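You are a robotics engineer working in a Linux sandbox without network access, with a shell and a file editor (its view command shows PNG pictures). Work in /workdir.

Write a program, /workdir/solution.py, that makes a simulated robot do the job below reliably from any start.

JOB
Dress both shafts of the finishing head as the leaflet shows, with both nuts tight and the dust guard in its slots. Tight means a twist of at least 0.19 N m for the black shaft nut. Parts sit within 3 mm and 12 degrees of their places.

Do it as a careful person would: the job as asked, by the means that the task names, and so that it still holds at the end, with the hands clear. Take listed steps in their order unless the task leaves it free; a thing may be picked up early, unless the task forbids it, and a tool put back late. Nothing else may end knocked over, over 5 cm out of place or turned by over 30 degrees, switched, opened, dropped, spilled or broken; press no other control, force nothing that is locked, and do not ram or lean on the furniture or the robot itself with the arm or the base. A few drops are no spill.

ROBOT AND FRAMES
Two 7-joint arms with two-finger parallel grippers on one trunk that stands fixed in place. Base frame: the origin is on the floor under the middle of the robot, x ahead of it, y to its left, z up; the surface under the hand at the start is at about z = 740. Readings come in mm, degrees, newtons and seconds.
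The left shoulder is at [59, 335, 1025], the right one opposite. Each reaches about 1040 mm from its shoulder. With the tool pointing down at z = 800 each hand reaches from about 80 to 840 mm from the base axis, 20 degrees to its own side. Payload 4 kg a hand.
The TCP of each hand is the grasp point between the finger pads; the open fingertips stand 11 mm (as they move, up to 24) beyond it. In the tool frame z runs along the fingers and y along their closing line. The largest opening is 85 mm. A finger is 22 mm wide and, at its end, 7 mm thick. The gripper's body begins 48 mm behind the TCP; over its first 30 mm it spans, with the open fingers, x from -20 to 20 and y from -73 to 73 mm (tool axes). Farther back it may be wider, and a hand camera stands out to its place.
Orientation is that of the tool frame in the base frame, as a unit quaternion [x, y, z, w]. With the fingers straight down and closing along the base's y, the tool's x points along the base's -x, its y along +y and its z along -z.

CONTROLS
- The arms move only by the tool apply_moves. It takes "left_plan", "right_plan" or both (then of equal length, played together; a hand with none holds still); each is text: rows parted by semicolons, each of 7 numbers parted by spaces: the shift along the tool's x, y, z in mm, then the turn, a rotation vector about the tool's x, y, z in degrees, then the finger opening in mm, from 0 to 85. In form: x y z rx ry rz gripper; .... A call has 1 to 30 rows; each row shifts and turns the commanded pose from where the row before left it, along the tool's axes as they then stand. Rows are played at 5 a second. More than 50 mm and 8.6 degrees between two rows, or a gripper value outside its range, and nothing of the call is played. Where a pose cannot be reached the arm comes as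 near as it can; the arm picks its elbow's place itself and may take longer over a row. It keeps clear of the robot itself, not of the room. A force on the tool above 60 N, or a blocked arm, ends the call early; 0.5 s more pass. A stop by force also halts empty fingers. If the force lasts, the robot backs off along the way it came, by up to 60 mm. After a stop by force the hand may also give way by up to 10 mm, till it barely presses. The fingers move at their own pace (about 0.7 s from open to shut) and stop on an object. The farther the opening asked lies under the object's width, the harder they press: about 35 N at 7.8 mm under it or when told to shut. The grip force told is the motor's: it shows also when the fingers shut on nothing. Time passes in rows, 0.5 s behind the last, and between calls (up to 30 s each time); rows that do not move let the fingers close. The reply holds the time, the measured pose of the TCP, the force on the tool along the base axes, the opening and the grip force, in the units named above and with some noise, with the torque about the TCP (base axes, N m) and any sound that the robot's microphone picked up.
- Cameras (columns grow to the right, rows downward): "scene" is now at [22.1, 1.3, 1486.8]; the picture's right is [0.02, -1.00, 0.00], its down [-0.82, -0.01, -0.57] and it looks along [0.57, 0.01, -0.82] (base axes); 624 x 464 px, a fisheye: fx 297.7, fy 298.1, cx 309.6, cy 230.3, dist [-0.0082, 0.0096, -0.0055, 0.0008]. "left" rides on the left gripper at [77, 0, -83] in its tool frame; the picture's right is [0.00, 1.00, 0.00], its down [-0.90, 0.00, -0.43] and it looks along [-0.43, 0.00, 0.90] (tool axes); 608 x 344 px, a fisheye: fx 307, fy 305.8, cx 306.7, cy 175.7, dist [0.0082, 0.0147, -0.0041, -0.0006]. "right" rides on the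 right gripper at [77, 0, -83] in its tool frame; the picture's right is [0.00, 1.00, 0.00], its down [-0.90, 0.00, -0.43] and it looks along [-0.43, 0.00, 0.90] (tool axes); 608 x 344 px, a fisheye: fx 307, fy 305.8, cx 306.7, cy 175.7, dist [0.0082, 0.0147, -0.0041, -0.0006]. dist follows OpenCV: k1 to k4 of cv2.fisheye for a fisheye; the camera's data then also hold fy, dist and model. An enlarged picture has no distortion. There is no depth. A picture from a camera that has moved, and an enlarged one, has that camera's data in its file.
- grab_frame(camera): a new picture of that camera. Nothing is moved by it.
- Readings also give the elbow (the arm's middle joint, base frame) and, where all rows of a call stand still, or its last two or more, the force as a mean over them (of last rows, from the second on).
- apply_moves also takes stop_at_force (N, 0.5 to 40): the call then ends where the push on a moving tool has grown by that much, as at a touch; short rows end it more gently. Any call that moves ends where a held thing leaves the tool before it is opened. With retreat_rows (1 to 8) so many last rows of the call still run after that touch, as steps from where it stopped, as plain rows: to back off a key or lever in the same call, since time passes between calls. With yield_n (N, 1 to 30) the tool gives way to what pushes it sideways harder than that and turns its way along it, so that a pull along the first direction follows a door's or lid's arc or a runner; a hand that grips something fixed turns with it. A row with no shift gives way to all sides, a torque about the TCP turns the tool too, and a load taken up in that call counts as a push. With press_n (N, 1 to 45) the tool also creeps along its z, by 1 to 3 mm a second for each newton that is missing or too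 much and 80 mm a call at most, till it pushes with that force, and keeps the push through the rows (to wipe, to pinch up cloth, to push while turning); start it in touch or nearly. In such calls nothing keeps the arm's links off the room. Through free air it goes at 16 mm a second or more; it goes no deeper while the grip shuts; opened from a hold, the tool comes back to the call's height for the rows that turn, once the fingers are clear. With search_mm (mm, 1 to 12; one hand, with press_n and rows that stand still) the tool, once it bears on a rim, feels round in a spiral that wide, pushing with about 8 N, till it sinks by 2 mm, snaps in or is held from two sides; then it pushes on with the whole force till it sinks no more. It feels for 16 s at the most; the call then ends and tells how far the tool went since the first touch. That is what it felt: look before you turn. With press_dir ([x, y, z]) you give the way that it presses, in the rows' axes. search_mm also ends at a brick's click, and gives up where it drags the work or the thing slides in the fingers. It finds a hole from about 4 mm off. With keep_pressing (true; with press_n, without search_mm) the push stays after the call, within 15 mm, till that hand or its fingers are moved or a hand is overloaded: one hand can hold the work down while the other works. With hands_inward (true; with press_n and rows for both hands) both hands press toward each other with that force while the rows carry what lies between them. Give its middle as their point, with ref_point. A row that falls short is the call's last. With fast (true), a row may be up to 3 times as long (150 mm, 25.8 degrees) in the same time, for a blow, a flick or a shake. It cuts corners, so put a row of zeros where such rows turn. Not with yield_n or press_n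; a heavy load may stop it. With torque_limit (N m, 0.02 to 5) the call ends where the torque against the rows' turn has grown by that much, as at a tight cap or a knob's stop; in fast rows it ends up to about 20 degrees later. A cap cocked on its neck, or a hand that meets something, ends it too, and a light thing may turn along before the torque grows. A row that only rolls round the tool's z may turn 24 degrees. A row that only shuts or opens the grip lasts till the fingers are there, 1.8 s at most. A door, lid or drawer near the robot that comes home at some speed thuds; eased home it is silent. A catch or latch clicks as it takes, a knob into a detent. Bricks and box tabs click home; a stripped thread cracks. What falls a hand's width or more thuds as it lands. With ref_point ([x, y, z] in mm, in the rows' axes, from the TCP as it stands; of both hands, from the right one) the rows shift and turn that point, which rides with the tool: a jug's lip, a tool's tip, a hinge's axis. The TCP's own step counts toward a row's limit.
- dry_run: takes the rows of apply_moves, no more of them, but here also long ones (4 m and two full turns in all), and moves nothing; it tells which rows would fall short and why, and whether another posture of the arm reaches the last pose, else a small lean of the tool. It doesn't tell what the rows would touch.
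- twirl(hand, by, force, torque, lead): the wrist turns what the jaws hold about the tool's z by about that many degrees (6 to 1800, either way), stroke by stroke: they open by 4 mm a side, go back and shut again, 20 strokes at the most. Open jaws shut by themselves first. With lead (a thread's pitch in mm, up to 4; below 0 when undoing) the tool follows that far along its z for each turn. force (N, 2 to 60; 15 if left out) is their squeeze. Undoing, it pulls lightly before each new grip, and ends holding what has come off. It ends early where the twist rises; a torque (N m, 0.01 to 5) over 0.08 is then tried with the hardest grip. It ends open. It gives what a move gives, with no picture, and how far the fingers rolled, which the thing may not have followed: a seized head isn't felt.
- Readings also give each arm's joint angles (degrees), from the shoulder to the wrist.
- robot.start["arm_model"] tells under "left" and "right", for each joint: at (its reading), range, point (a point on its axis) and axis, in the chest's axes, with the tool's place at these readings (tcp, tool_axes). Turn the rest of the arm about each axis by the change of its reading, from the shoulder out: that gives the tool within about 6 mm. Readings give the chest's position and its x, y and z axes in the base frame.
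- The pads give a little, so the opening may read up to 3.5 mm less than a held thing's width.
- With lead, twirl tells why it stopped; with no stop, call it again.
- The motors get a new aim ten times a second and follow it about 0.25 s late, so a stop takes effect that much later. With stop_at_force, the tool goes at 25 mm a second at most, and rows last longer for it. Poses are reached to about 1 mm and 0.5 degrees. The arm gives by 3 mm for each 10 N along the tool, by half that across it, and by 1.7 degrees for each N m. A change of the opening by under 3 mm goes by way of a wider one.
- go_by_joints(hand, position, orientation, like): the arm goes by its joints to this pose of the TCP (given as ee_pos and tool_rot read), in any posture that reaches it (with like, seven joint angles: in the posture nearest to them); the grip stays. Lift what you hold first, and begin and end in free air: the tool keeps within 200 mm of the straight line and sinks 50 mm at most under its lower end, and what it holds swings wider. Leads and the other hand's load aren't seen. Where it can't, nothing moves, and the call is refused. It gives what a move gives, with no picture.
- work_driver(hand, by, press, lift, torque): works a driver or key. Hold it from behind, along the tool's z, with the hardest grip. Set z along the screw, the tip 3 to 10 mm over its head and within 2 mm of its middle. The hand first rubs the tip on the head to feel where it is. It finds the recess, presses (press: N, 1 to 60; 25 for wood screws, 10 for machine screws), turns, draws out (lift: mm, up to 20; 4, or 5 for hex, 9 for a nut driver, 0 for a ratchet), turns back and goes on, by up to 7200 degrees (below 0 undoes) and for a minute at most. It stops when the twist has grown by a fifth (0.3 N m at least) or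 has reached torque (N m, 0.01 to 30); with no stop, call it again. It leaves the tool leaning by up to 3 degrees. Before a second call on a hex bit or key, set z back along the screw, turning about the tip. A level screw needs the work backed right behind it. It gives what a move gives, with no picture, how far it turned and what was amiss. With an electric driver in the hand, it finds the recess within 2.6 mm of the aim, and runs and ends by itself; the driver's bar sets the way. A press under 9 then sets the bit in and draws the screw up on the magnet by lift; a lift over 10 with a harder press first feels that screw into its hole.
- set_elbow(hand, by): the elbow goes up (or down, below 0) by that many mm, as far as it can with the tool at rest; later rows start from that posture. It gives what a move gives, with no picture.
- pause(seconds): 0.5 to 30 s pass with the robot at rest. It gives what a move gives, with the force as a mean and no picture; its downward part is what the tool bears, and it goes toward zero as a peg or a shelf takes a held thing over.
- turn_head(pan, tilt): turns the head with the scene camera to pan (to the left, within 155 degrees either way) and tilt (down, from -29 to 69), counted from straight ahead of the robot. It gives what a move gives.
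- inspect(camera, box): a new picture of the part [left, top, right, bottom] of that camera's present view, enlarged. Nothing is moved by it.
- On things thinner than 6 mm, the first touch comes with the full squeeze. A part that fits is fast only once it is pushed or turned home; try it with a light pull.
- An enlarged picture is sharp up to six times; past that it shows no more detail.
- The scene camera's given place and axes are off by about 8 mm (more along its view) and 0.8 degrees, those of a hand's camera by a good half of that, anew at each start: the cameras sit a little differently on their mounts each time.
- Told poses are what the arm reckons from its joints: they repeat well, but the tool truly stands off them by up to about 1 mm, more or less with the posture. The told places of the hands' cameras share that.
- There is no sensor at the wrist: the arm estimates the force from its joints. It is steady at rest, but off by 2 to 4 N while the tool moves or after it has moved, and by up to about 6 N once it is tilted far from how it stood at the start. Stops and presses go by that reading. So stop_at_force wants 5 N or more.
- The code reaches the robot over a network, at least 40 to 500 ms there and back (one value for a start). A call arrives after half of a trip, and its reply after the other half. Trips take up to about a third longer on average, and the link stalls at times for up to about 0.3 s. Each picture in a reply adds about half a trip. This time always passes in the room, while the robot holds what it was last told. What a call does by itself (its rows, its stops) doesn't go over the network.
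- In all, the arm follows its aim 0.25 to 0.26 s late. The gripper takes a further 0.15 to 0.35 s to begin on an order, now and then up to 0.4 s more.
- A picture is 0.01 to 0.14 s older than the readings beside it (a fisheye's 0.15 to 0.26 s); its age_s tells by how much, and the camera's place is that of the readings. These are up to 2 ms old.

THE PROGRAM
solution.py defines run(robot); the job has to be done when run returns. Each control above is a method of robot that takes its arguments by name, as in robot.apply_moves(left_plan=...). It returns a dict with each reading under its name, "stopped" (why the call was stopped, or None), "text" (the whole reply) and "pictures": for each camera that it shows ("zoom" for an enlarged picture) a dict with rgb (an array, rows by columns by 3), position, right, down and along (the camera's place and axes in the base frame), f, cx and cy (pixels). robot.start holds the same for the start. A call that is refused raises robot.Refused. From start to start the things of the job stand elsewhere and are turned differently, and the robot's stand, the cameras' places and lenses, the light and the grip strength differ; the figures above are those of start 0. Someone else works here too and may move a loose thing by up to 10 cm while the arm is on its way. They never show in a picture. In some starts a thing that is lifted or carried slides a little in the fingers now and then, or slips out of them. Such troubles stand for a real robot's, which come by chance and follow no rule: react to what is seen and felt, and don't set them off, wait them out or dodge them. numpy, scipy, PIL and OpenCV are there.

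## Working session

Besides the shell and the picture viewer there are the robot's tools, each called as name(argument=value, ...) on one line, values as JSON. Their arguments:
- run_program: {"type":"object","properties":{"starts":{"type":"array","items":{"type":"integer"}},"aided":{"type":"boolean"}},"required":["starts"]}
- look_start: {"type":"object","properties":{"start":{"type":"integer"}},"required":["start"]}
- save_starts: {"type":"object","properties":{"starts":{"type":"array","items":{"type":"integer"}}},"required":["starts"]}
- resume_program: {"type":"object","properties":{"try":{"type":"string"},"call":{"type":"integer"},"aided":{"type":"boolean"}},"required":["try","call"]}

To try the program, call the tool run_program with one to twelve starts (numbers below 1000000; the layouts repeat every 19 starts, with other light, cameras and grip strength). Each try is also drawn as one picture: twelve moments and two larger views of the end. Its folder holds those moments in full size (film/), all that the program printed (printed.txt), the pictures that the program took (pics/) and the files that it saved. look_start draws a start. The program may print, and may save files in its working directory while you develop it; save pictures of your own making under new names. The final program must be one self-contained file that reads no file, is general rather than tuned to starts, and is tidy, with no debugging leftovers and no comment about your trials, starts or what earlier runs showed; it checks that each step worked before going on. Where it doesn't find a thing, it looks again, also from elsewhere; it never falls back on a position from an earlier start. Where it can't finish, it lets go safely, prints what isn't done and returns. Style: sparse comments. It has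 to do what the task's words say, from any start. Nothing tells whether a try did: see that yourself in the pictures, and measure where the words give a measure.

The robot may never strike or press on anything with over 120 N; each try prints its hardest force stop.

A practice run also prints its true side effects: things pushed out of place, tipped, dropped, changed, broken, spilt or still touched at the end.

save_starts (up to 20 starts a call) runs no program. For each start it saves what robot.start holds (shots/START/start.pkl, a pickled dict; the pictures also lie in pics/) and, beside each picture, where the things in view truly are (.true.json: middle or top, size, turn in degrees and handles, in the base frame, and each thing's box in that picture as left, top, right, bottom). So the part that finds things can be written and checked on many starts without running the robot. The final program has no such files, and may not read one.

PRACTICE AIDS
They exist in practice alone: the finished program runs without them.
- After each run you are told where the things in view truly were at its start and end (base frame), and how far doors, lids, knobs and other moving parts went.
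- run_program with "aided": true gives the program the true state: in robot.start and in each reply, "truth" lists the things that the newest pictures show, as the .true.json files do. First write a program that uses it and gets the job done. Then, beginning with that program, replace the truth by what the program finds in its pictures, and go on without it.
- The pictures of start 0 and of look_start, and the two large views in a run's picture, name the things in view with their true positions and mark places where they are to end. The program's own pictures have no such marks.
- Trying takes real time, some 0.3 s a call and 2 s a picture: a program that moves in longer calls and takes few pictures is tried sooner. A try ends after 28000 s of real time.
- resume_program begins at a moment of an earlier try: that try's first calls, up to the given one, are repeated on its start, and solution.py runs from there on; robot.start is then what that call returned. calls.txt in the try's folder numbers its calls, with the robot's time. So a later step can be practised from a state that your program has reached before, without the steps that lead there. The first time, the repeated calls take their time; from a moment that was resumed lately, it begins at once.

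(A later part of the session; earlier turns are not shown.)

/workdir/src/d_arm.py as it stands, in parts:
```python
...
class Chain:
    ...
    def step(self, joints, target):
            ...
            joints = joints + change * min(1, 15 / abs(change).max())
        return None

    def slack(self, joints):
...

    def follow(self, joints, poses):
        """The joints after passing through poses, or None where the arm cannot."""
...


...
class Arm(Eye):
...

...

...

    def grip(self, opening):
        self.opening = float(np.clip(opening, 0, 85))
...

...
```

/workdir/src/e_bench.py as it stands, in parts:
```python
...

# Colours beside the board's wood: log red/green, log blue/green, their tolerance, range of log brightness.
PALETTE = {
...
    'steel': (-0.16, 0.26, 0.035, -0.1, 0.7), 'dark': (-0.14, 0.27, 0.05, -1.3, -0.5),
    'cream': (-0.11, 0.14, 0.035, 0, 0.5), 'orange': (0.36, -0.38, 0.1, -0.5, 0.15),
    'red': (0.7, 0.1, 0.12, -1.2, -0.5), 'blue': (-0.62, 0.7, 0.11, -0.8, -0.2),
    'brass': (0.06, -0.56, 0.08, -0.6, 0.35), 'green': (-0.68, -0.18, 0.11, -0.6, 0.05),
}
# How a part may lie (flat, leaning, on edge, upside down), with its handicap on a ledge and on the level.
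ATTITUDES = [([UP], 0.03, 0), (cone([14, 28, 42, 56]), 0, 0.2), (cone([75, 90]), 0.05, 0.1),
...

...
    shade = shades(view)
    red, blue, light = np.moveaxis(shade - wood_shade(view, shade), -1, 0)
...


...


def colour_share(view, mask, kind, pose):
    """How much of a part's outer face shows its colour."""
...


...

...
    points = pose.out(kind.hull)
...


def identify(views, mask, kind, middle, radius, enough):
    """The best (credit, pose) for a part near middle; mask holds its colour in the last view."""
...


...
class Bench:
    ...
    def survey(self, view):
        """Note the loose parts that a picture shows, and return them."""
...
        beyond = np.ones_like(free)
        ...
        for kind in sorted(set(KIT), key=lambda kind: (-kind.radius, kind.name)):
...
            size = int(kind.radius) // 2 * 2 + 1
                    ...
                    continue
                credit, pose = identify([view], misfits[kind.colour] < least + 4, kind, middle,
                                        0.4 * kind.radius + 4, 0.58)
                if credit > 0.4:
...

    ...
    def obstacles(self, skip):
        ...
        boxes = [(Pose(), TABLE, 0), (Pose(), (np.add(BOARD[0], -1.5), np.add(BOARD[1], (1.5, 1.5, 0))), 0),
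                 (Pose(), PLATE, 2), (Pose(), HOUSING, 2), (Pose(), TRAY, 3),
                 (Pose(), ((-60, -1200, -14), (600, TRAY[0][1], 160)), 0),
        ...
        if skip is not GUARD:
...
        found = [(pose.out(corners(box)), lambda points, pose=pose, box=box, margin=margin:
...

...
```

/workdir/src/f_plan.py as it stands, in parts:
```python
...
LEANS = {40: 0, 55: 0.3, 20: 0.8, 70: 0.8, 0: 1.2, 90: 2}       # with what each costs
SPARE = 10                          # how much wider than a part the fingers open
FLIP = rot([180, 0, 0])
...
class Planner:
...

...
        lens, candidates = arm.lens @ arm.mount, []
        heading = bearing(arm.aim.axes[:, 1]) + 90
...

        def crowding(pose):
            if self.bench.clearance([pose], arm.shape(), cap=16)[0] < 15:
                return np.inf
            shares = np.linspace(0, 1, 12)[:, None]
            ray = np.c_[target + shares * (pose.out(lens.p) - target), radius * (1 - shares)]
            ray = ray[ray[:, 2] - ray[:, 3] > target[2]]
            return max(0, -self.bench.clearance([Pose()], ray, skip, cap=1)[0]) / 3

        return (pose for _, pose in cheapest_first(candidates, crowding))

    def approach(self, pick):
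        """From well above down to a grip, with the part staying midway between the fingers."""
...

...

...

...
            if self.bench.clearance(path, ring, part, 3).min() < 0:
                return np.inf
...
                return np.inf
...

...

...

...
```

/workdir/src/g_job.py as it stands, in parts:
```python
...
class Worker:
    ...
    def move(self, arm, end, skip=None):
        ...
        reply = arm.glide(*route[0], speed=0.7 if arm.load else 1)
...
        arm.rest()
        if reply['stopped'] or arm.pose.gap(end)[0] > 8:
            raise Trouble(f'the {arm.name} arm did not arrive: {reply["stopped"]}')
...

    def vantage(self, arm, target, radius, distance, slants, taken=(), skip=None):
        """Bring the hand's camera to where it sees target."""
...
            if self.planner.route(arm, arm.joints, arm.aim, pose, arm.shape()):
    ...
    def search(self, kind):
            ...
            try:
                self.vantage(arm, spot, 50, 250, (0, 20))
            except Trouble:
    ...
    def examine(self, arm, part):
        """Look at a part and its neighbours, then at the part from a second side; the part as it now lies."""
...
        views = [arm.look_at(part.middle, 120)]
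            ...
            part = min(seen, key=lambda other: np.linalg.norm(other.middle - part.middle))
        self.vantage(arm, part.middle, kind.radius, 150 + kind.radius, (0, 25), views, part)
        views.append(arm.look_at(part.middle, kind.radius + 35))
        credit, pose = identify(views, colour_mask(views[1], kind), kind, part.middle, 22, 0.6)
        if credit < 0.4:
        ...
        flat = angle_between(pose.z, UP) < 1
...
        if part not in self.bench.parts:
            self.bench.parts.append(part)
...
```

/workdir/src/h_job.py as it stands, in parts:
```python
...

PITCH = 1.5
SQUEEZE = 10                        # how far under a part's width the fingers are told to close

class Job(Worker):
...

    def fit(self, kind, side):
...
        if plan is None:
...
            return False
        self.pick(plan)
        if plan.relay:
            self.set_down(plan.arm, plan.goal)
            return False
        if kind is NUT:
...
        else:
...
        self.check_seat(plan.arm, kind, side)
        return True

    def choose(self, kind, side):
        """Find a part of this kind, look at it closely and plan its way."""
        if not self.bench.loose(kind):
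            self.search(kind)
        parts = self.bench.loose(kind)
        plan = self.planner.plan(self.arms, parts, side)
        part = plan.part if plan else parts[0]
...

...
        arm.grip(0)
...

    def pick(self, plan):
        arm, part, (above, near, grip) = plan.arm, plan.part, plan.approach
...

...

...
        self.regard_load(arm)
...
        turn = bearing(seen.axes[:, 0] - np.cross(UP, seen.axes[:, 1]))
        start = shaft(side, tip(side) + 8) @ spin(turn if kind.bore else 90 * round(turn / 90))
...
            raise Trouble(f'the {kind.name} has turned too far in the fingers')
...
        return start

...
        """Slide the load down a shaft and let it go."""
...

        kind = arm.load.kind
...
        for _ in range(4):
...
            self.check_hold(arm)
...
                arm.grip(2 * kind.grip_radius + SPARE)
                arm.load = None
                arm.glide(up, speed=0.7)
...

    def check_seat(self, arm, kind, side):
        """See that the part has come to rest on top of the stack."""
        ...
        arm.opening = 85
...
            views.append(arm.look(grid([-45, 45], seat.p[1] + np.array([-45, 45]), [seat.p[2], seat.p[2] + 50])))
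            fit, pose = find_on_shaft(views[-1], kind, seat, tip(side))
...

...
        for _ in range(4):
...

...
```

```bash
cd /workdir; cat > dev/ed.py <<'E'
def edit(f,*pairs):
    p='/workdir/src/'+f; s=open(p).read()
    for a,b in zip(pairs[::2],pairs[1::2]):
        if isinstance(a,tuple):
            i=s.index(a[0]); j=s.index(a[1],i+1) if a[1] else len(s); s=s[:i]+b+s[j:]
        else:
            assert s.count(a)==1,(s.count(a),a); s=s.replace(a,b)
    open(p,'w').write(s)
E
cat > /tmp/e.py <<'E'
exec(open('/workdir/dev/ed.py').read())
edit('e_bench.py',
("# Colours beside","# How a part may lie"),'''# Colours beside the board's wood: log red/green, log blue/green, their tolerance, range of log brightness.
PALETTE = {
    'wood': (0, 0, 0.06, -0.7, 0.25), 'table': (-0.26, 0.22, 0.035, -0.4, 0.2), 'teal': (-0.62, 0.32, 0.1, -0.8, 0),
    'steel': (-0.16, 0.26, 0.035, -0.1, 0.7), 'dark': (-0.14, 0.27, 0.05, -1.3, -0.5),
    'cream': (-0.11, 0.14, 0.035, 0, 0.5), 'orange': (0.36, -0.38, 0.1, -0.5, 0.15),
    'red': (0.7, 0.1, 0.12, -1.2, -0.5), 'blue': (-0.62, 0.7, 0.11, -0.8, -0.2),
    'brass': (0.06, -0.56, 0.08, -0.6, 0.35), 'green': (-0.68, -0.18, 0.11, -0.6, 0.05),
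}
''',
("def colour_labels","def colour_share"),'''def colour_misfits(view):
    """For each colour of the palette, how far off it each pixel is; strong colours may be stronger still."""
    shade = shades(view)
    red, blue, light = np.moveaxis(shade - wood_shade(view, shade), -1, 0)
    misfits = {}
    for name, (r, b, width, low, high) in PALETTE.items():
        strength = np.hypot(r, b)
        gain = np.clip((red * r + blue * b) / strength ** 2, 1, 1.7) if strength > 0.5 else 1
        misfits[name] = (np.hypot(red - gain * r, blue - gain * b) / (gain * width)) ** 2
        misfits[name] += ((light - np.clip(light, low, high)) / 0.12) ** 2
    return misfits


def colour_mask(view, kind):
    """Where a picture could be showing this kind of part."""
    return colour_misfits(view)[kind.colour] < 25


''',
"labels, free, seen = colour_labels(view), view.open.copy(), []","misfits, free, seen = colour_misfits(view), view.open.copy(), []\n        least = np.minimum(np.min(list(misfits.values()), axis=0), 9)",
"mask = colour_mask(labels, kind)","mask = misfits[kind.colour] <= least",
"identify([view], mask, kind, middle, 0.4 * kind.radius + 4, 0.58)","identify([view], misfits[kind.colour] < least + 4, kind, middle,\n                                        0.4 * kind.radius + 4, 0.58)",
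"colour_mask(colour_labels(view), kind)","colour_mask(view, kind)",
"(Pose(), TRAY, 5)","(Pose(), TRAY, 3)","boxes.append((self.guard, GUARD, 4))","boxes.append((self.guard, GUARD, 2))",
"def identify(",'''def grounded(kind, pose):
    """A part's pose, raised if the fit has it sunk into the bench."""
    points = pose.out(kind.hull)
    gap = (points[:, 2] - floor_height(points)).min()
    return pose.shifted(-gap * UP) if -3 < gap < 1.5 else pose


def identify(''')
edit('d_arm.py',
('''        """Degrees left to''',"    def follow(self, joints, poses)"),'''        """Degrees left to the nearest joint end, to a straight elbow or to an elbow swung far aside."""
        ends = np.minimum(joints - self.limits[:, 0], self.limits[:, 1] - joints).min()
        return min(ends, joints[3] - 14, 70 - abs(joints[2]))

''',
"    def grip(self, opening):",'''    def wiggle(self, force, width):
        """Press down and feel round for the way in."""
        down = (-UP @ self.aim.axes).round(4).tolist()
        return self.play([self.aim] * 2, press_n=force, press_dir=down, search_mm=width)

    def raise_elbow(self):
        if abs(self.joints[2]) > 25:
            self.link('set_elbow', hand=self.name, by=150)

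    def grip(self, opening):''')
edit('f_plan.py',
"SPARE = 14 ","SPARE = 10 ",
("    def sights(","    def approach("),'''    def sights(self, arm, target, radius, distance, slants, taken=(), skip=None):
        """Tool poses from which the camera sees target at a slant in this range, unlike the views taken."""
        lens, candidates = arm.lens @ arm.mount, []
        heading = bearing(arm.aim.axes[:, 1]) + 90
        for turn, lean, pitch, farther in grid(range(-180, 180, 20), range(0, 76, 15), [-8, 0, 12], [0, 60]):
            axes = attitude(heading + turn, lean)
            pose = Pose(target - axes @ lens.out(rot([pitch, 0, 0]) @ [0, 0, distance + farther]), axes)
            ray = pose.out(lens.p) - target
            if all(angle_between(ray, view.camera.p - target) > 22 for view in taken):
                slant = angle_between(ray, UP)
                cost = abs(slant - np.clip(slant, *slants)) / 4 + abs(pitch) / 30 + farther / 40
                candidates.append((cost + arm.strain(pose) + arm.aim.gap(pose)[1] / 90, pose))

        def crowding(pose):
            if self.bench.clearance([pose], arm.shape(), cap=16)[0] < 15:
                return np.inf
            shares = np.linspace(0, 1, 12)[:, None]
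            ray = np.c_[target + shares * (pose.out(lens.p) - target), radius * (1 - shares)]
            ray = ray[ray[:, 2] - ray[:, 3] > target[2]]
            return max(0, -self.bench.clearance([Pose()], ray, skip, cap=1)[0]) / 3

        return (pose for _, pose in cheapest_first(candidates, crowding))

''',
"        return None\n\n    def sights","        return None\n\n    def sights")
s=open('/workdir/src/f_plan.py').read()
s+='''
    def drag(self, arms, part, side):
        """Pull a part that cannot be gripped into the open, with a corner of the shut fingers in its hole.

        Returns the arm, its pose in the hole and the pull; or None."""
        kind, start = part.kind, part.pose
        top = max(start.p, start.out(kind.height * UP), key=lambda point: point[2])
        pulls = [spin(turn).out([length, 0, 0]) for length in (50, 80) for turn in range(0, 360, 30)]
        floor = floor_height(start.out(kind.hull)).min()
        ring = np.c_[circle(kind.radius - 4, 0, 12)[:, :3], np.zeros(12)]

        def worth(pull):
            path = [Pose([*(part.middle + share * pull)[:2], max(floor + 6, part.middle[2])]) for share in (0.4, 0.7, 1)]
            if self.bench.clearance(path, ring, part, 3).min() < 0 or (floor_height(path[-1].p) < floor - 20):
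                return np.inf
            end = path[-1].p
            if end[0] < TABLE[0][0] + 40 or end[1] > TABLE[1][1] - 40:
                return np.inf
            part.pose = Pose([*end[:2], floor_height(end[None])[0]])
            plan = next(self.plans(arms, [part], side, True), None)
            part.pose = start
            return plan.cost + np.linalg.norm(pull) / 50 if plan else np.inf

        hand, candidates = hand_points(0), []
        for cost, pull in sorted(((worth(pull), pull) for pull in pulls), key=lambda item: item[0])[:4]:
            for heading, lean, roll in grid(range(0, 360, 20), [25, 40, 55], [0, -30, 30, -60, 60]):
                axes = attitude(heading, lean) @ rot([0, 0, roll])
                ends = grid([-PAD_HALF, PAD_HALF], [-7.5, 7.5], [finger_tip(0)]) @ axes.T
                pose = Pose(top - 3 * UP - ends[ends[:, 2] < ends[:, 2].min() + 1].mean(0), axes)
                candidates += [(cost + max(arm.strain(pose.shifted(60 * UP)), arm.strain(pose)) + abs(roll) / 60,
                                (arm, pose, pull)) for arm in arms]

        def crowding(item):
            _, pose, pull = item
            poses = between(pose.shifted(60 * UP), [pose, pose.shifted(pull), pose.shifted(pull + 60 * UP)], 15, 9)
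            room = self.bench.clearance(poses, hand, part, 8).min()
            return (8 - room) / 3 if room > 1 else np.inf

        for _, (_, (arm, pose, pull)) in zip(range(20), cheapest_first(candidates, crowding)):
            there = self.route(arm, arm.joints, arm.aim, pose.shifted(60 * UP), hand)
            if there and arm.follow(there[1], pose.shifted(60 * UP), [pose, pose.shifted(pull)]) is not None:
                return arm, pose, pull
        return None
'''
open('/workdir/src/f_plan.py','w').write(s)
edit('f_plan.py'," or (floor_height(path[-1].p) < floor - 20)","")
edit('g_job.py',
"        arm.rest()\n        if reply","        arm.raise_elbow()\n        arm.rest()\n        if reply",
"def vantage(self, arm, target, radius, distance, lean,","def vantage(self, arm, target, radius, distance, slants,",
"radius, distance, lean, taken, skip)):","radius, distance, slants, taken, skip)):",
"50, 250, 20)","50, 250, (0, 20))",
"230, 50, skip=part)","230, (20, 35), skip=part)",
"150 + kind.radius, 25, views, part)","150 + kind.radius, (0, 25), views, part)",
"colour_mask(colour_labels(views[1]), kind)","colour_mask(views[1], kind)",
"        part.credit, part.pose = settle(views, kind, pose, FLAT_SLACK if flat else (4, 4, 4, 20, 20, 20))\n",
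"        part.credit, pose = settle(views, kind, pose, FLAT_SLACK if flat else (4, 4, 4, 20, 20, 20))\n        part.pose = grounded(kind, pose)\n",
"        kind = part.kind\n        self.vantage","        kind, arm.opening = part.kind, 85\n        self.vantage")
edit('h_job.py',
("    def fit(self","    def pick("),'''    def fit(self, kind, side):
        part, plan = self.choose(kind, side)
        if plan is None:
            self.drag(part, side)
            return False
        self.pick(plan)
        if plan.relay:
            self.set_down(plan.arm, plan.goal)
            return False
        if kind is NUT:
            self.screw_on(plan.arm, side)
        else:
            self.thread(plan.arm, side)
        self.check_seat(plan.arm, kind, side)
        return True

    def choose(self, kind, side):
        """Find a part of this kind, look at it closely and plan its way."""
        if not self.bench.loose(kind):
            self.search(kind)
        parts = self.bench.loose(kind)
        plan = self.planner.plan(self.arms, parts, side)
        part = plan.part if plan else parts[0]
        part = self.examine(plan.arm if plan else self.nearest_arm(part.middle), part)
        return part, self.planner.plan(self.arms, [part], side)

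    def drag(self, part, side):
        way = self.planner.drag(self.arms, part, side)
        if way is None:
            raise Trouble(f'the {part.kind.name} cannot be gripped where it lies')
        arm, pose, pull = way
        arm.grip(0)
        self.travel(arm, pose.shifted(60 * UP))
        arm.glide(pose.shifted(12 * UP), speed=0.6)
        arm.feel(pose.shifted(-3 * UP), 5)
        arm.glide(arm.aim.shifted(1.5 * UP))
        arm.feel(arm.aim.shifted(pull), 12)
        arm.glide(arm.aim.shifted(60 * UP), speed=0.6)
        part.pose = part.pose.shifted(pull)

''',
("    def align(","    def check_seat("),'''    def hover(self, arm, side):
        """Bring the load over a shaft, turned so that the hand can follow it down."""
        load = arm.load
        turns = range(0, 360, 10 if load.kind.bore else 90)
        for _, (_, goal) in zip(range(10), self.planner.on_shaft(arm, load, side, turns)):
            above = lifted(goal, tip(side) + HOVER) @ load.held.inv()
            there = self.planner.route(arm, arm.joints, arm.aim, above, arm.shape())
            if there and arm.follow(there[1], above, [goal @ load.held.inv()]) is not None:
                return self.carry(arm, above)
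        raise Trouble(f'the {arm.name} arm cannot bring the {load.kind.name} to the {side} shaft')

    def align(self, arm, side):
        """Set the load true to the shaft, just over its tip; returns the load's pose there."""
        self.regard_load(arm)
        kind, seen = arm.load.kind, arm.pose @ arm.load.held
        turn = bearing(seen.axes[:, 0] - np.cross(UP, seen.axes[:, 1]))
        start = shaft(side, tip(side) + 8) @ spin(turn if kind.bore else 90 * round(turn / 90))
        poses = [pose @ arm.load.held.inv() for pose in (lifted(start, tip(side) + HOVER), start)]
        if arm.follow(arm.joints, arm.aim, poses) is None:
            raise Trouble(f'the {kind.name} has turned too far in the fingers')
        arm.glide(*poses, speed=0.5)
        return start

    def thread(self, arm, side):
        """Slide the load down a shaft and let it go."""
        def level():
            return (arm.pose @ arm.load.held).p[2]

        kind = arm.load.kind
        self.hover(arm, side)
        for _ in range(4):
            low = self.planner.depth(arm.load, side, bearing(self.align(arm, side).axes[:, 0]))
            if arm.feel(arm.aim.shifted((low - level()) * UP), 10) and abs(level() - SQUARE_TOP[side]) < 4:
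                arm.wiggle(8, 2.5)
                arm.feel(arm.aim.shifted(min(0, low - level()) * UP), 12)
            self.check_hold(arm)
            up = arm.aim.shifted((tip(side) + HOVER - level()) * UP)
            if level() < min(low + 8, SQUARE_TOP[side] - 1):
                arm.grip(2 * kind.grip_radius + SPARE)
                arm.load = None
                arm.glide(up, speed=0.7)
                return
            arm.glide(up, speed=0.4)
            arm.rest()
        raise Trouble(f'the {kind.name} does not go down the {side} shaft')

''',
"        for lean in (60, 60, 45):\n","        for _ in range(3):\n",
"            self.vantage(arm, seat.out(kind.middle), kind.radius / 2, max(190, tip(side) - seat.p[2] + 130), lean, views)\n",
"            distance = max(190, tip(side) - seat.p[2] + 130)\n            self.vantage(arm, seat.out(kind.middle), kind.radius / 2, distance, (28, 45), views)\n",
("    def screw_on(","    def fit_guard"),'''    def screw_on(self, arm, side):
        """Start the nut on its stud and twirl it tight."""
        self.hover(arm, side)
        start = self.align(arm, side)
        arm.feel(start.shifted(-14 * UP) @ arm.load.held.inv(), 6)
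        for _ in range(4):
            self.link('twirl', hand=arm.name, by=1800, force=15, torque=0.3, lead=PITCH)
            arm.anchor()
        arm.load = None
        arm.opening = 60
        arm.glide(arm.aim.shifted(60 * UP))

''',
"SQUEEZE = 10 ","PITCH = 1.5\nSQUEEZE = 10 ")
E
python3 /tmp/e.py && sed -i 's/colour_labels/colour_misfits/' dev/t20.py && echo "DEV['stop']=16" > dev/xs.py && dev/build.sh dev/xd.py dev/xs.py && (python3 dev/t9.py 0 1 2 3 4 5 > /tmp/o1 &  python3 dev/t9.py 6 7 8 9 10 > /tmp/o2; wait); cat /tmp/o1 /tmp/o2 | cut -c1-260
```

```text
1849 solution.py
== 0 scene 11.6s | 16 | median err 1.0 | steel flange [-176.  -22.   -1.] e=[-1.  0.  3.] tilt 31/21 cr 0.76 | steel flange [-178.  206.   -2.] e=[-1.  1.  4.] tilt 31/20 cr 0.70 | white cloth mop [ 199. -115.    1.] e=[ 0. -1.  0.] tilt 0/0 cr 0.43 | orange s
hand 16.2s | 16 | median err 0.7
== 1 scene 11.0s | 16 | median err 0.4 | orange spacer [ 192. -111.   -8.] e=[0. 0. 0.] tilt 0/0 cr 0.47
hand 12.8s | 15 | median err 1.8 | steel flange [-133.  197.    4.] e=[0. 0. 4.] tilt 9/0 cr 0.67 | MISS white cloth mop [-115. -387.   10.] tilt 11
== 2 scene 16.1s | 16 | median err 0.7
hand 27.2s | 16 | median err 0.7 | MISS black shaft nut [-173.  -78.   -2.] tilt 24 | extra black shaft nut [-223.  -43.    5.] 0.51
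== 3 scene 7.9s | 16 | median err 0.6
hand 19.6s | 16 | median err 0.4
== 4 scene 8.7s | 15 | median err 1.0 | orange spacer [ 166. -184.   -8.] e=[-15.   3.  14.] tilt 1/0 cr 0.76 | MISS orange spacer [164. -93.  -8.] tilt 0
hand 19.1s | 15 | median err 0.4 | MISS white cloth mop [-125. -384.   10.] tilt 12
== 5 scene 10.1s | 15 | median err 0.5
hand 21.9s | 16 | median err 0.6
== 6 scene 12.5s | 16 | median err 0.5 | steel flange [-177.  -46.   -1.] e=[-1. -0.  2.] tilt 29/20 cr 0.75 | steel flange [-177.   41.   -2.] e=[-1. -0.  3.] tilt 28/20 cr 0.77
hand 22.7s | 16 | median err 0.7
== 7 scene 9.8s | 16 | median err 1.0
hand 24.7s | 15 | median err 0.7 | MISS white cloth mop [-147. -367.   14.] tilt 16
== 8 scene 11.6s | 15 | median err 0.5
hand 23.2s | 16 | median err 0.5 | steel flange [-133.   37.    4.] e=[-0. -1.  7.] tilt 17/0 cr 0.60 | extra orange spacer [149. -81.   0.] 0.72
== 9 scene 8.6s | 16 | median err 0.6
hand 21.7s | 16 | median err 1.0
== 10 scene 8.9s | 16 | median err 0.3
hand 19.8s | 16 | median err 1.0
```

run_program(starts=[2,7,4,0,3], aided=true)

```text
start 2: the program crashed; ended at 103 s after 60 calls; force stops 0; side effects: none; picture: runs/017_start2/film.png
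truly, at the start (base frame, mm): steel flange middle [423.0, 64.0, 744.0], turned -41.0 degrees; red scouring drum middle [686.0, 303.0, 770.0], turned 103.0 degrees; orange spacer middle [515.0, -92.0, 760.0], turned 93.0 degrees; blue scouring drum middle [426.0, 251.0, 756.0], turned -13.0 degrees; orange spacer middle [632.0, -418.0, 746.0], turned -13.0 degrees; brass edge burnisher middle [603.0, 305.0, 763.0], turned 75.0 degrees; steel flange middle [508.0, 108.0, 758.0], turned -73.0 degrees; steel flange middle [524.0, 199.0, 758.0], turned -24.0 degrees; black bristle wheel middle [769.0, -320.0, 767.0], turned 76.0 degrees; orange spacer middle [589.0, -232.0, 760.0], turned 162.0 degrees; white cloth mop middle [510.0, -359.0, 769.0], turned -57.0 degrees; orange spacer middle [737.0, -195.0, 760.0], turned -70.0 degrees; green felt wheel middle [463.0, -197.0, 768.0], turned 176.0 degrees; steel flange middle [516.0, 10.0, 758.0], turned -135.0 degrees; yellow dust guard middle [722.0, -30.0, 806.0], turned -90.0 degrees; black shaft nut middle [442.0, -108.0, 752.0], turned -99.0 degrees
truly, at the end (base frame, mm): steel flange middle [423.0, 64.0, 744.0], turned -41.0 degrees; red scouring drum middle [686.0, 303.0, 770.0], turned 103.0 degrees; orange spacer middle [515.0, -92.0, 760.0], turned 93.0 degrees; blue scouring drum middle [426.0, 251.0, 756.0], turned -13.0 degrees; orange spacer middle [632.0, -418.0, 746.0], turned -13.0 degrees; brass edge burnisher middle [603.0, 305.0, 763.0], turned 75.0 degrees; steel flange middle [508.0, 108.0, 758.0], turned -73.0 degrees; steel flange middle [524.0, 199.0, 758.0], turned -24.0 degrees; black bristle wheel middle [769.0, -320.0, 767.0], turned 76.0 degrees; orange spacer middle [589.0,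 -232.0, 760.0], turned 162.0 degrees; white cloth mop middle [510.0, -359.0, 769.0], turned -57.0 degrees; orange spacer middle [737.0, -195.0, 760.0], turned -70.0 degrees; green felt wheel middle [463.0, -197.0, 768.0], turned 176.0 degrees; steel flange middle [516.0, 10.0, 758.0], turned -135.0 degrees; yellow dust guard middle [722.0, -30.0, 806.0], turned -90.0 degrees; black shaft nut middle [442.0, -108.0, 752.0], turned -99.0 degrees
[60 102s cpu19 p21] end
Traceback (most recent call last):
  File "solution.py", line 1847, in run
    try: _run(robot)
         ~~~~^^^^^^^
  File "solution.py", line 1756, in run
    stage()
    ~~~~~^^
  File "solution.py", line 1547, in work
    self.persist(self.fit, kind, side)
    ~~~~~~~~~~~~^^^^^^^^^^^^^^^^^^^^^^
  File "solution.py", line 1829, in persist
    _persist(self, task, *a)
    ~~~~~~~~^^^^^^^^^^^^^^^^
  File "solution.py", line 1555, in persist
    if task(*arguments):
       ~~~~^^^^^^^^^^^^
  File "solution.py", line 1564, in fit
    part, plan = self.choose(kind, side)
                 ~~~~~~~~~~~^^^^^^^^^^^^
  File "solution.py", line 1586, in choose
    part = self.examine(plan.arm if plan else self.nearest_arm(part.middle), part)
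  File "solution.py", line 1793, in g
    r = f(*a, **k); text(r, *a, **k); return r
  File "solution.py", line 1511, in examine
    self.vantage(arm, part.middle, kind.radius, 230, (20, 35), skip=part)
    ~~~~~~~~~~~~^^^^^^^^^^^^^^^^^^^^^^^^^^^^^^^^^^^^^^^^^^^^^^^^^^^^^^^^^
  File "solution.py", line 1477, in vantage
    for _, pose in zip(range(12), self.planner.sights(arm, target, radius, distance, slants, taken, skip)):
                                  ~~~~~~~~~~~~~~~~~~~^^^^^^^^^^^^^^^^^^^^^^^^^^^^^^^^^^^^^^^^^^^^^^^^^^^^
  File "solution.py", line 1179, in sights
    for turn, lean, pitch, farther in grid(range(-180, 180, 20), range(0, 76, 15), [-8, 0, 12], [0, 60]):
                                      ~~~~^^^^^^^^^^^^^^^^^^^^^^^^^^^^^^^^^^^^^^^^^^^^^^^^^^^^^^^^^^^^^^
TypeError: grid() takes 3 positional arguments but 4 were given

start 7: the program crashed; ended at 98 s after 57 calls; force stops 0; side effects: none; picture: runs/017_start7/film.png
truly, at the start (base frame, mm): steel flange middle [470.0, 74.0, 758.0], turned 77.0 degrees; red scouring drum middle [642.0, 304.0, 770.0], turned 161.0 degrees; orange spacer middle [551.0, -224.0, 760.0], turned -180.0 degrees; blue scouring drum middle [391.0, 281.0, 766.0], turned 170.0 degrees; orange spacer middle [369.0, -150.0, 746.0], turned 152.0 degrees; brass edge burnisher middle [555.0, 306.0, 763.0], turned 25.0 degrees; steel flange middle [493.0, 169.0, 758.0], turned 66.0 degrees; steel flange middle [387.0, 156.0, 752.0], turned 173.0 degrees; black bristle wheel middle [639.0, -343.0, 770.0], turned 179.0 degrees; orange spacer middle [522.0, -397.0, 756.0], turned -20.0 degrees; white cloth mop middle [418.0, -397.0, 768.0], turned -166.0 degrees; orange spacer middle [699.0, -223.0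, 760.0], turned -54.0 degrees; green felt wheel middle [460.0, -210.0, 768.0], turned -55.0 degrees; steel flange middle [681.0, 156.0, 758.0], turned -10.0 degrees; yellow dust guard middle [672.0, -30.0, 806.0], turned -90.0 degrees; black shaft nut middle [584.0, 193.0, 762.0], turned -122.0 degrees
truly, at the end (base frame, mm): steel flange middle [470.0, 74.0, 758.0], turned 77.0 degrees; red scouring drum middle [642.0, 304.0, 770.0], turned 161.0 degrees; orange spacer middle [551.0, -224.0, 760.0], turned -180.0 degrees; blue scouring drum middle [391.0, 281.0, 766.0], turned 170.0 degrees; orange spacer middle [369.0, -150.0, 746.0], turned 152.0 degrees; brass edge burnisher middle [555.0, 306.0, 763.0], turned 25.0 degrees; steel flange middle [493.0, 169.0, 758.0], turned 66.0 degrees; steel flange middle [387.0, 156.0, 752.0], turned 173.0 degrees; black bristle wheel middle [639.0, -343.0, 770.0], turned 179.0 degrees; orange spacer middle [522.0, -397.0, 756.0], turned -20.0 degrees; white cloth mop middle [418.0, -397.0, 768.0], turned -166.0 degrees; orange spacer middle [699.0, -223.0, 760.0], turned -54.0 degrees; green felt wheel middle [460.0, -210.0, 768.0], turned -55.0 degrees; steel flange middle [681.0, 156.0, 758.0], turned -10.0 degrees; yellow dust guard middle [672.0, -30.0, 806.0], turned -90.0 degrees; black shaft nut middle [584.0, 193.0, 762.0], turned -122.0 degrees
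[57 97s cpu18 p21] end
Traceback (most recent call last):
  File "solution.py", line 1847, in run
    try: _run(robot)
         ~~~~^^^^^^^
  File "solution.py", line 1756, in run
    stage()
    ~~~~~^^
  File "solution.py", line 1547, in work
    self.persist(self.fit, kind, side)
    ~~~~~~~~~~~~^^^^^^^^^^^^^^^^^^^^^^
  File "solution.py", line 1829, in persist
    _persist(self, task, *a)
    ~~~~~~~~^^^^^^^^^^^^^^^^
  File "solution.py", line 1555, in persist
    if task(*arguments):
       ~~~~^^^^^^^^^^^^
  File "solution.py", line 1564, in fit
    part, plan = self.choose(kind, side)
                 ~~~~~~~~~~~^^^^^^^^^^^^
  File "solution.py", line 1586, in choose
    part = self.examine(plan.arm if plan else self.nearest_arm(part.middle), part)
  File "solution.py", line 1793, in g
    r = f(*a, **k); text(r, *a, **k); return r
  File "solution.py", line 1511, in examine
    self.vantage(arm, part.middle, kind.radius, 230, (20, 35), skip=part)
    ~~~~~~~~~~~~^^^^^^^^^^^^^^^^^^^^^^^^^^^^^^^^^^^^^^^^^^^^^^^^^^^^^^^^^
  File "solution.py", line 1477, in vantage
    for _, pose in zip(range(12), self.planner.sights(arm, target, radius, distance, slants, taken, skip)):
                                  ~~~~~~~~~~~~~~~~~~~^^^^^^^^^^^^^^^^^^^^^^^^^^^^^^^^^^^^^^^^^^^^^^^^^^^^
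  File "solution.py", line 1179, in sights
    for turn, lean, pitch, farther in grid(range(-180, 180, 20), range(0, 76, 15), [-8, 0, 12], [0, 60]):
                                      ~~~~^^^^^^^^^^^^^^^^^^^^^^^^^^^^^^^^^^^^^^^^^^^^^^^^^^^^^^^^^^^^^^
TypeError: grid() takes 3 positional arguments but 4 were given

start 4: the program crashed; ended at 96 s after 57 calls; force stops 0; side effects: none; picture: runs/017_start4/film.png
truly, at the start (base frame, mm): steel flange middle [509.0, -138.0, 758.0], turned 76.0 degrees; red scouring drum middle [749.0, 197.0, 770.0], turned 3.0 degrees; orange spacer middle [549.0, -64.0, 760.0], turned -172.0 degrees; blue scouring drum middle [538.0, 344.0, 766.0], turned -135.0 degrees; orange spacer middle [660.0, -262.0, 760.0], turned 141.0 degrees; brass edge burnisher middle [657.0, 323.0, 763.0], turned -6.0 degrees; steel flange middle [540.0, 191.0, 758.0], turned 47.0 degrees; steel flange middle [674.0, 145.0, 758.0], turned 163.0 degrees; black bristle wheel middle [765.0, -321.0, 770.0], turned 154.0 degrees; orange spacer middle [831.0, -214.0, 746.0], turned -90.0 degrees; white cloth mop middle [540.0, -414.0, 764.0], turned 40.0 degrees; orange spacer middle [829.0, -123.0, 746.0], turned -42.0 degrees; green felt wheel middle [543.0, -265.0, 768.0], turned 116.0 degrees; steel flange middle [524.0, 84.0, 758.0], turned 120.0 degrees; yellow dust guard middle [772.0, -30.0, 806.0], turned -90.0 degrees; black shaft nut middle [495.0, -63.0, 755.0], turned -168.0 degrees
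truly, at the end (base frame, mm): steel flange middle [509.0, -138.0, 758.0], turned 76.0 degrees; red scouring drum middle [749.0, 197.0, 770.0], turned 3.0 degrees; orange spacer middle [549.0, -64.0, 760.0], turned -172.0 degrees; blue scouring drum middle [538.0, 344.0, 766.0], turned -135.0 degrees; orange spacer middle [660.0, -262.0, 760.0], turned 141.0 degrees; brass edge burnisher middle [657.0, 323.0, 763.0], turned -6.0 degrees; steel flange middle [540.0, 191.0, 758.0], turned 47.0 degrees; steel flange middle [674.0, 145.0, 758.0], turned 163.0 degrees; black bristle wheel middle [765.0, -321.0, 770.0], turned 154.0 degrees; orange spacer middle [831.0, -214.0, 746.0], turned -90.0 degrees; white cloth mop middle [540.0, -414.0, 764.0], turned 40.0 degrees; orange spacer middle [829.0, -123.0, 746.0], turned -42.0 degrees; green felt wheel middle [543.0, -265.0, 768.0], turned 116.0 degrees; steel flange middle [524.0, 84.0, 758.0], turned 120.0 degrees; yellow dust guard middle [772.0, -30.0, 806.0], turned -90.0 degrees; black shaft nut middle [495.0, -63.0, 755.0], turned -168.0 degrees
[31 50s cpu4 p12] TROUBLE the left arm finds no clear way
[51 87s cpu6 p17] TROUBLE the right arm finds no clear way
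[57 95s cpu18 p21] end
Traceback (most recent call last):
  File "solution.py", line 1847, in run
    try: _run(robot)
         ~~~~^^^^^^^
  File "solution.py", line 1756, in run
    stage()
    ~~~~~^^
  File "solution.py", line 1547, in work
    self.persist(self.fit, kind, side)
    ~~~~~~~~~~~~^^^^^^^^^^^^^^^^^^^^^^
  File "solution.py", line 1829, in persist
    _persist(self, task, *a)
    ~~~~~~~~^^^^^^^^^^^^^^^^
  File "solution.py", line 1555, in persist
    if task(*arguments):
       ~~~~^^^^^^^^^^^^
  File "solution.py", line 1564, in fit
    part, plan = self.choose(kind, side)
                 ~~~~~~~~~~~^^^^^^^^^^^^
  File "solution.py", line 1586, in choose
    part = self.examine(plan.arm if plan else self.nearest_arm(part.middle), part)
  File "solution.py", line 1793, in g
    r = f(*a, **k); text(r, *a, **k); return r
  File "solution.py", line 1511, in examine
    self.vantage(arm, part.middle, kind.radius, 230, (20, 35), skip=part)
    ~~~~~~~~~~~~^^^^^^^^^^^^^^^^^^^^^^^^^^^^^^^^^^^^^^^^^^^^^^^^^^^^^^^^^
  File "solution.py", line 1477, in vantage
    for _, pose in zip(range(12), self.planner.sights(arm, target, radius, distance, slants, taken, skip)):
                                  ~~~~~~~~~~~~~~~~~~~^^^^^^^^^^^^^^^^^^^^^^^^^^^^^^^^^^^^^^^^^^^^^^^^^^^^
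  File "solution.py", line 1179, in sights
    for turn, lean, pitch, farther in grid(range(-180, 180, 20), range(0, 76, 15), [-8, 0, 12], [0, 60]):
                                      ~~~~^^^^^^^^^^^^^^^^^^^^^^^^^^^^^^^^^^^^^^^^^^^^^^^^^^^^^^^^^^^^^^
TypeError: grid() takes 3 positional arguments but 4 were given

start 0: the program crashed; ended at 109 s after 58 calls; force stops 0; side effects: none; picture: runs/017_start0/film.png
truly, at the start (base frame, mm): steel flange middle [439.0, -102.0, 753.0], turned 57.0 degrees; red scouring drum middle [713.0, 184.0, 770.0], turned -106.0 degrees; orange spacer middle [697.0, -270.0, 760.0], turned -62.0 degrees; blue scouring drum middle [466.0, 289.0, 768.0], turned 10.0 degrees; orange spacer middle [593.0, -412.0, 760.0], turned 53.0 degrees; brass edge burnisher middle [602.0, 230.0, 763.0], turned -55.0 degrees; steel flange middle [437.0, 126.0, 752.0], turned 154.0 degrees; steel flange middle [596.0, 105.0, 758.0], turned -107.0 degrees; black bristle wheel middle [484.0, -451.0, 768.0], turned -146.0 degrees; orange spacer middle [691.0, -345.0, 760.0], turned 61.0 degrees; white cloth mop middle [814.0, -195.0, 755.0], turned 96.0 degrees; orange spacer middle [769.0, -398.0, 755.0], turned -95.0 degrees; green felt wheel middle [486.0, -288.0, 768.0], turned 73.0 degrees; steel flange middle [709.0, 102.0, 758.0], turned 31.0 degrees; yellow dust guard middle [722.0, -80.0, 806.0], turned -90.0 degrees; black shaft nut middle [522.0, 76.0, 762.0], turned -93.0 degrees
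truly, at the end (base frame, mm): steel flange middle [439.0, -102.0, 753.0], turned 57.0 degrees; red scouring drum middle [713.0, 184.0, 770.0], turned -106.0 degrees; orange spacer middle [697.0, -270.0, 760.0], turned -62.0 degrees; blue scouring drum middle [466.0, 289.0, 768.0], turned 10.0 degrees; orange spacer middle [593.0, -412.0, 760.0], turned 53.0 degrees; brass edge burnisher middle [602.0, 230.0, 763.0], turned -55.0 degrees; steel flange middle [437.0, 126.0, 752.0], turned 154.0 degrees; steel flange middle [596.0, 105.0, 758.0], turned -107.0 degrees; black bristle wheel middle [484.0, -451.0, 768.0], turned -146.0 degrees; orange spacer middle [691.0, -345.0, 760.0], turned 61.0 degrees; white cloth mop middle [814.0, -195.0, 755.0], turned 96.0 degrees; orange spacer middle [769.0, -398.0, 755.0], turned -95.0 degrees; green felt wheel middle [486.0, -288.0, 768.0], turned 73.0 degrees; steel flange middle [709.0, 102.0, 758.0], turned 31.0 degrees; yellow dust guard middle [722.0, -80.0, 806.0], turned -90.0 degrees; black shaft nut middle [522.0, 76.0, 762.0], turned -93.0 degrees
[31 56s cpu3 p12] TROUBLE the left arm finds no clear way
[58 107s cpu17 p21] end
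Traceback (most recent call last):
  File "solution.py", line 1847, in run
    try: _run(robot)
         ~~~~^^^^^^^
  File "solution.py", line 1756, in run
    stage()
    ~~~~~^^
  File "solution.py", line 1547, in work
    self.persist(self.fit, kind, side)
    ~~~~~~~~~~~~^^^^^^^^^^^^^^^^^^^^^^
  File "solution.py", line 1829, in persist
    _persist(self, task, *a)
    ~~~~~~~~^^^^^^^^^^^^^^^^
  File "solution.py", line 1555, in persist
    if task(*arguments):
       ~~~~^^^^^^^^^^^^
  File "solution.py", line 1564, in fit
    part, plan = self.choose(kind, side)
                 ~~~~~~~~~~~^^^^^^^^^^^^
  File "solution.py", line 1586, in choose
    part = self.examine(plan.arm if plan else self.nearest_arm(part.middle), part)
  File "solution.py", line 1793, in g
    r = f(*a, **k); text(r, *a, **k); return r
  File "solution.py", line 1511, in examine
    self.vantage(arm, part.middle, kind.radius, 230, (20, 35), skip=part)
    ~~~~~~~~~~~~^^^^^^^^^^^^^^^^^^^^^^^^^^^^^^^^^^^^^^^^^^^^^^^^^^^^^^^^^
  File "solution.py", line 1477, in vantage
    for _, pose in zip(range(12), self.planner.sights(arm, target, radius, distance, slants, taken, skip)):
                                  ~~~~~~~~~~~~~~~~~~~^^^^^^^^^^^^^^^^^^^^^^^^^^^^^^^^^^^^^^^^^^^^^^^^^^^^
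  File "solution.py", line 1179, in sights
    for turn, lean, pitch, farther in grid(range(-180, 180, 20), range(0, 76, 15), [-8, 0, 12], [0, 60]):
                                      ~~~~^^^^^^^^^^^^^^^^^^^^^^^^^^^^^^^^^^^^^^^^^^^^^^^^^^^^^^^^^^^^^^
TypeError: grid() takes 3 positional arguments but 4 were given

start 3: the program crashed; ended at 116 s after 65 calls; force stops 0; side effects: none; picture: runs/017_start3/film.png
truly, at the start (base frame, mm): steel flange middle [339.0, 34.0, 753.0], turned 121.0 degrees; red scouring drum middle [527.0, 301.0, 770.0], turned 55.0 degrees; orange spacer middle [417.0, 151.0, 760.0], turned 71.0 degrees; blue scouring drum middle [336.0, 296.0, 764.0], turned -49.0 degrees; orange spacer middle [512.0, -295.0, 760.0], turned 21.0 degrees; brass edge burnisher middle [509.0, 206.0, 763.0], turned -97.0 degrees; steel flange middle [339.0, 111.0, 753.0], turned -156.0 degrees; steel flange middle [503.0, 138.0, 758.0], turned -178.0 degrees; black bristle wheel middle [606.0, -326.0, 770.0], turned 1.0 degrees; orange spacer middle [460.0, -384.0, 760.0], turned 109.0 degrees; white cloth mop middle [350.0, -379.0, 768.0], turned -10.0 degrees; orange spacer middle [517.0, -418.0, 746.0], turned 110.0 degrees; green felt wheel middle [419.0, -249.0, 768.0], turned 136.0 degrees; steel flange middle [427.0, 256.0, 758.0], turned -121.0 degrees; yellow dust guard middle [622.0, -30.0, 806.0], turned -90.0 degrees; black shaft nut middle [332.0, 209.0, 748.0], turned 49.0 degrees
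truly, at the end (base frame, mm): steel flange middle [339.0, 34.0, 753.0], turned 121.0 degrees; red scouring drum middle [527.0, 301.0, 770.0], turned 55.0 degrees; orange spacer middle [417.0, 151.0, 760.0], turned 71.0 degrees; blue scouring drum middle [336.0, 296.0, 764.0], turned -49.0 degrees; orange spacer middle [512.0, -295.0, 760.0], turned 21.0 degrees; brass edge burnisher middle [509.0, 206.0, 763.0], turned -97.0 degrees; steel flange middle [339.0, 111.0, 753.0], turned -156.0 degrees; steel flange middle [503.0, 138.0, 758.0], turned -178.0 degrees; black bristle wheel middle [606.0, -326.0, 770.0], turned 1.0 degrees; orange spacer middle [460.0, -384.0, 760.0], turned 109.0 degrees; white cloth mop middle [350.0, -379.0, 768.0], turned -10.0 degrees; orange spacer middle [517.0, -418.0, 746.0], turned 110.0 degrees; green felt wheel middle [419.0, -249.0, 768.0], turned 136.0 degrees; steel flange middle [427.0, 256.0, 758.0], turned -121.0 degrees; yellow dust guard middle [622.0, -30.0, 806.0], turned -90.0 degrees; black shaft nut middle [332.0, 209.0, 748.0], turned 49.0 degrees
[47 87s cpu10 p15] TROUBLE the right arm finds no clear way
[47 87s cpu10 p15] TROUBLE the right arm finds no clear way
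[59 108s cpu12 p18] TROUBLE the right arm finds no clear way
[65 116s cpu22 p22] end
Traceback (most recent call last):
  File "solution.py", line 1847, in run
    try: _run(robot)
         ~~~~^^^^^^^
  File "solution.py", line 1756, in run
    stage()
    ~~~~~^^
  File "solution.py", line 1547, in work
    self.persist(self.fit, kind, side)
    ~~~~~~~~~~~~^^^^^^^^^^^^^^^^^^^^^^
  File "solution.py", line 1829, in persist
    _persist(self, task, *a)
    ~~~~~~~~^^^^^^^^^^^^^^^^
  File "solution.py", line 1555, in persist
    if task(*arguments):
       ~~~~^^^^^^^^^^^^
  File "solution.py", line 1564, in fit
    part, plan = self.choose(kind, side)
                 ~~~~~~~~~~~^^^^^^^^^^^^
  File "solution.py", line 1586, in choose
    part = self.examine(plan.arm if plan else self.nearest_arm(part.middle), part)
  File "solution.py", line 1793, in g
    r = f(*a, **k); text(r, *a, **k); return r
  File "solution.py", line 1511, in examine
    self.vantage(arm, part.middle, kind.radius, 230, (20, 35), skip=part)
    ~~~~~~~~~~~~^^^^^^^^^^^^^^^^^^^^^^^^^^^^^^^^^^^^^^^^^^^^^^^^^^^^^^^^^
  File "solution.py", line 1477, in vantage
    for _, pose in zip(range(12), self.planner.sights(arm, target, radius, distance, slants, taken, skip)):
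                                  ~~~~~~~~~~~~~~~~~~~^^^^^^^^^^^^^^^^^^^^^^^^^^^^^^^^^^^^^^^^^^^^^^^^^^^^
  File "solution.py", line 1179, in sights
    for turn, lean, pitch, farther in grid(range(-180, 180, 20), range(0, 76, 15), [-8, 0, 12], [0, 60]):
                                      ~~~~^^^^^^^^^^^^^^^^^^^^^^^^^^^^^^^^^^^^^^^^^^^^^^^^^^^^^^^^^^^^^^
TypeError: grid() takes 3 positional arguments but 4 were given
```

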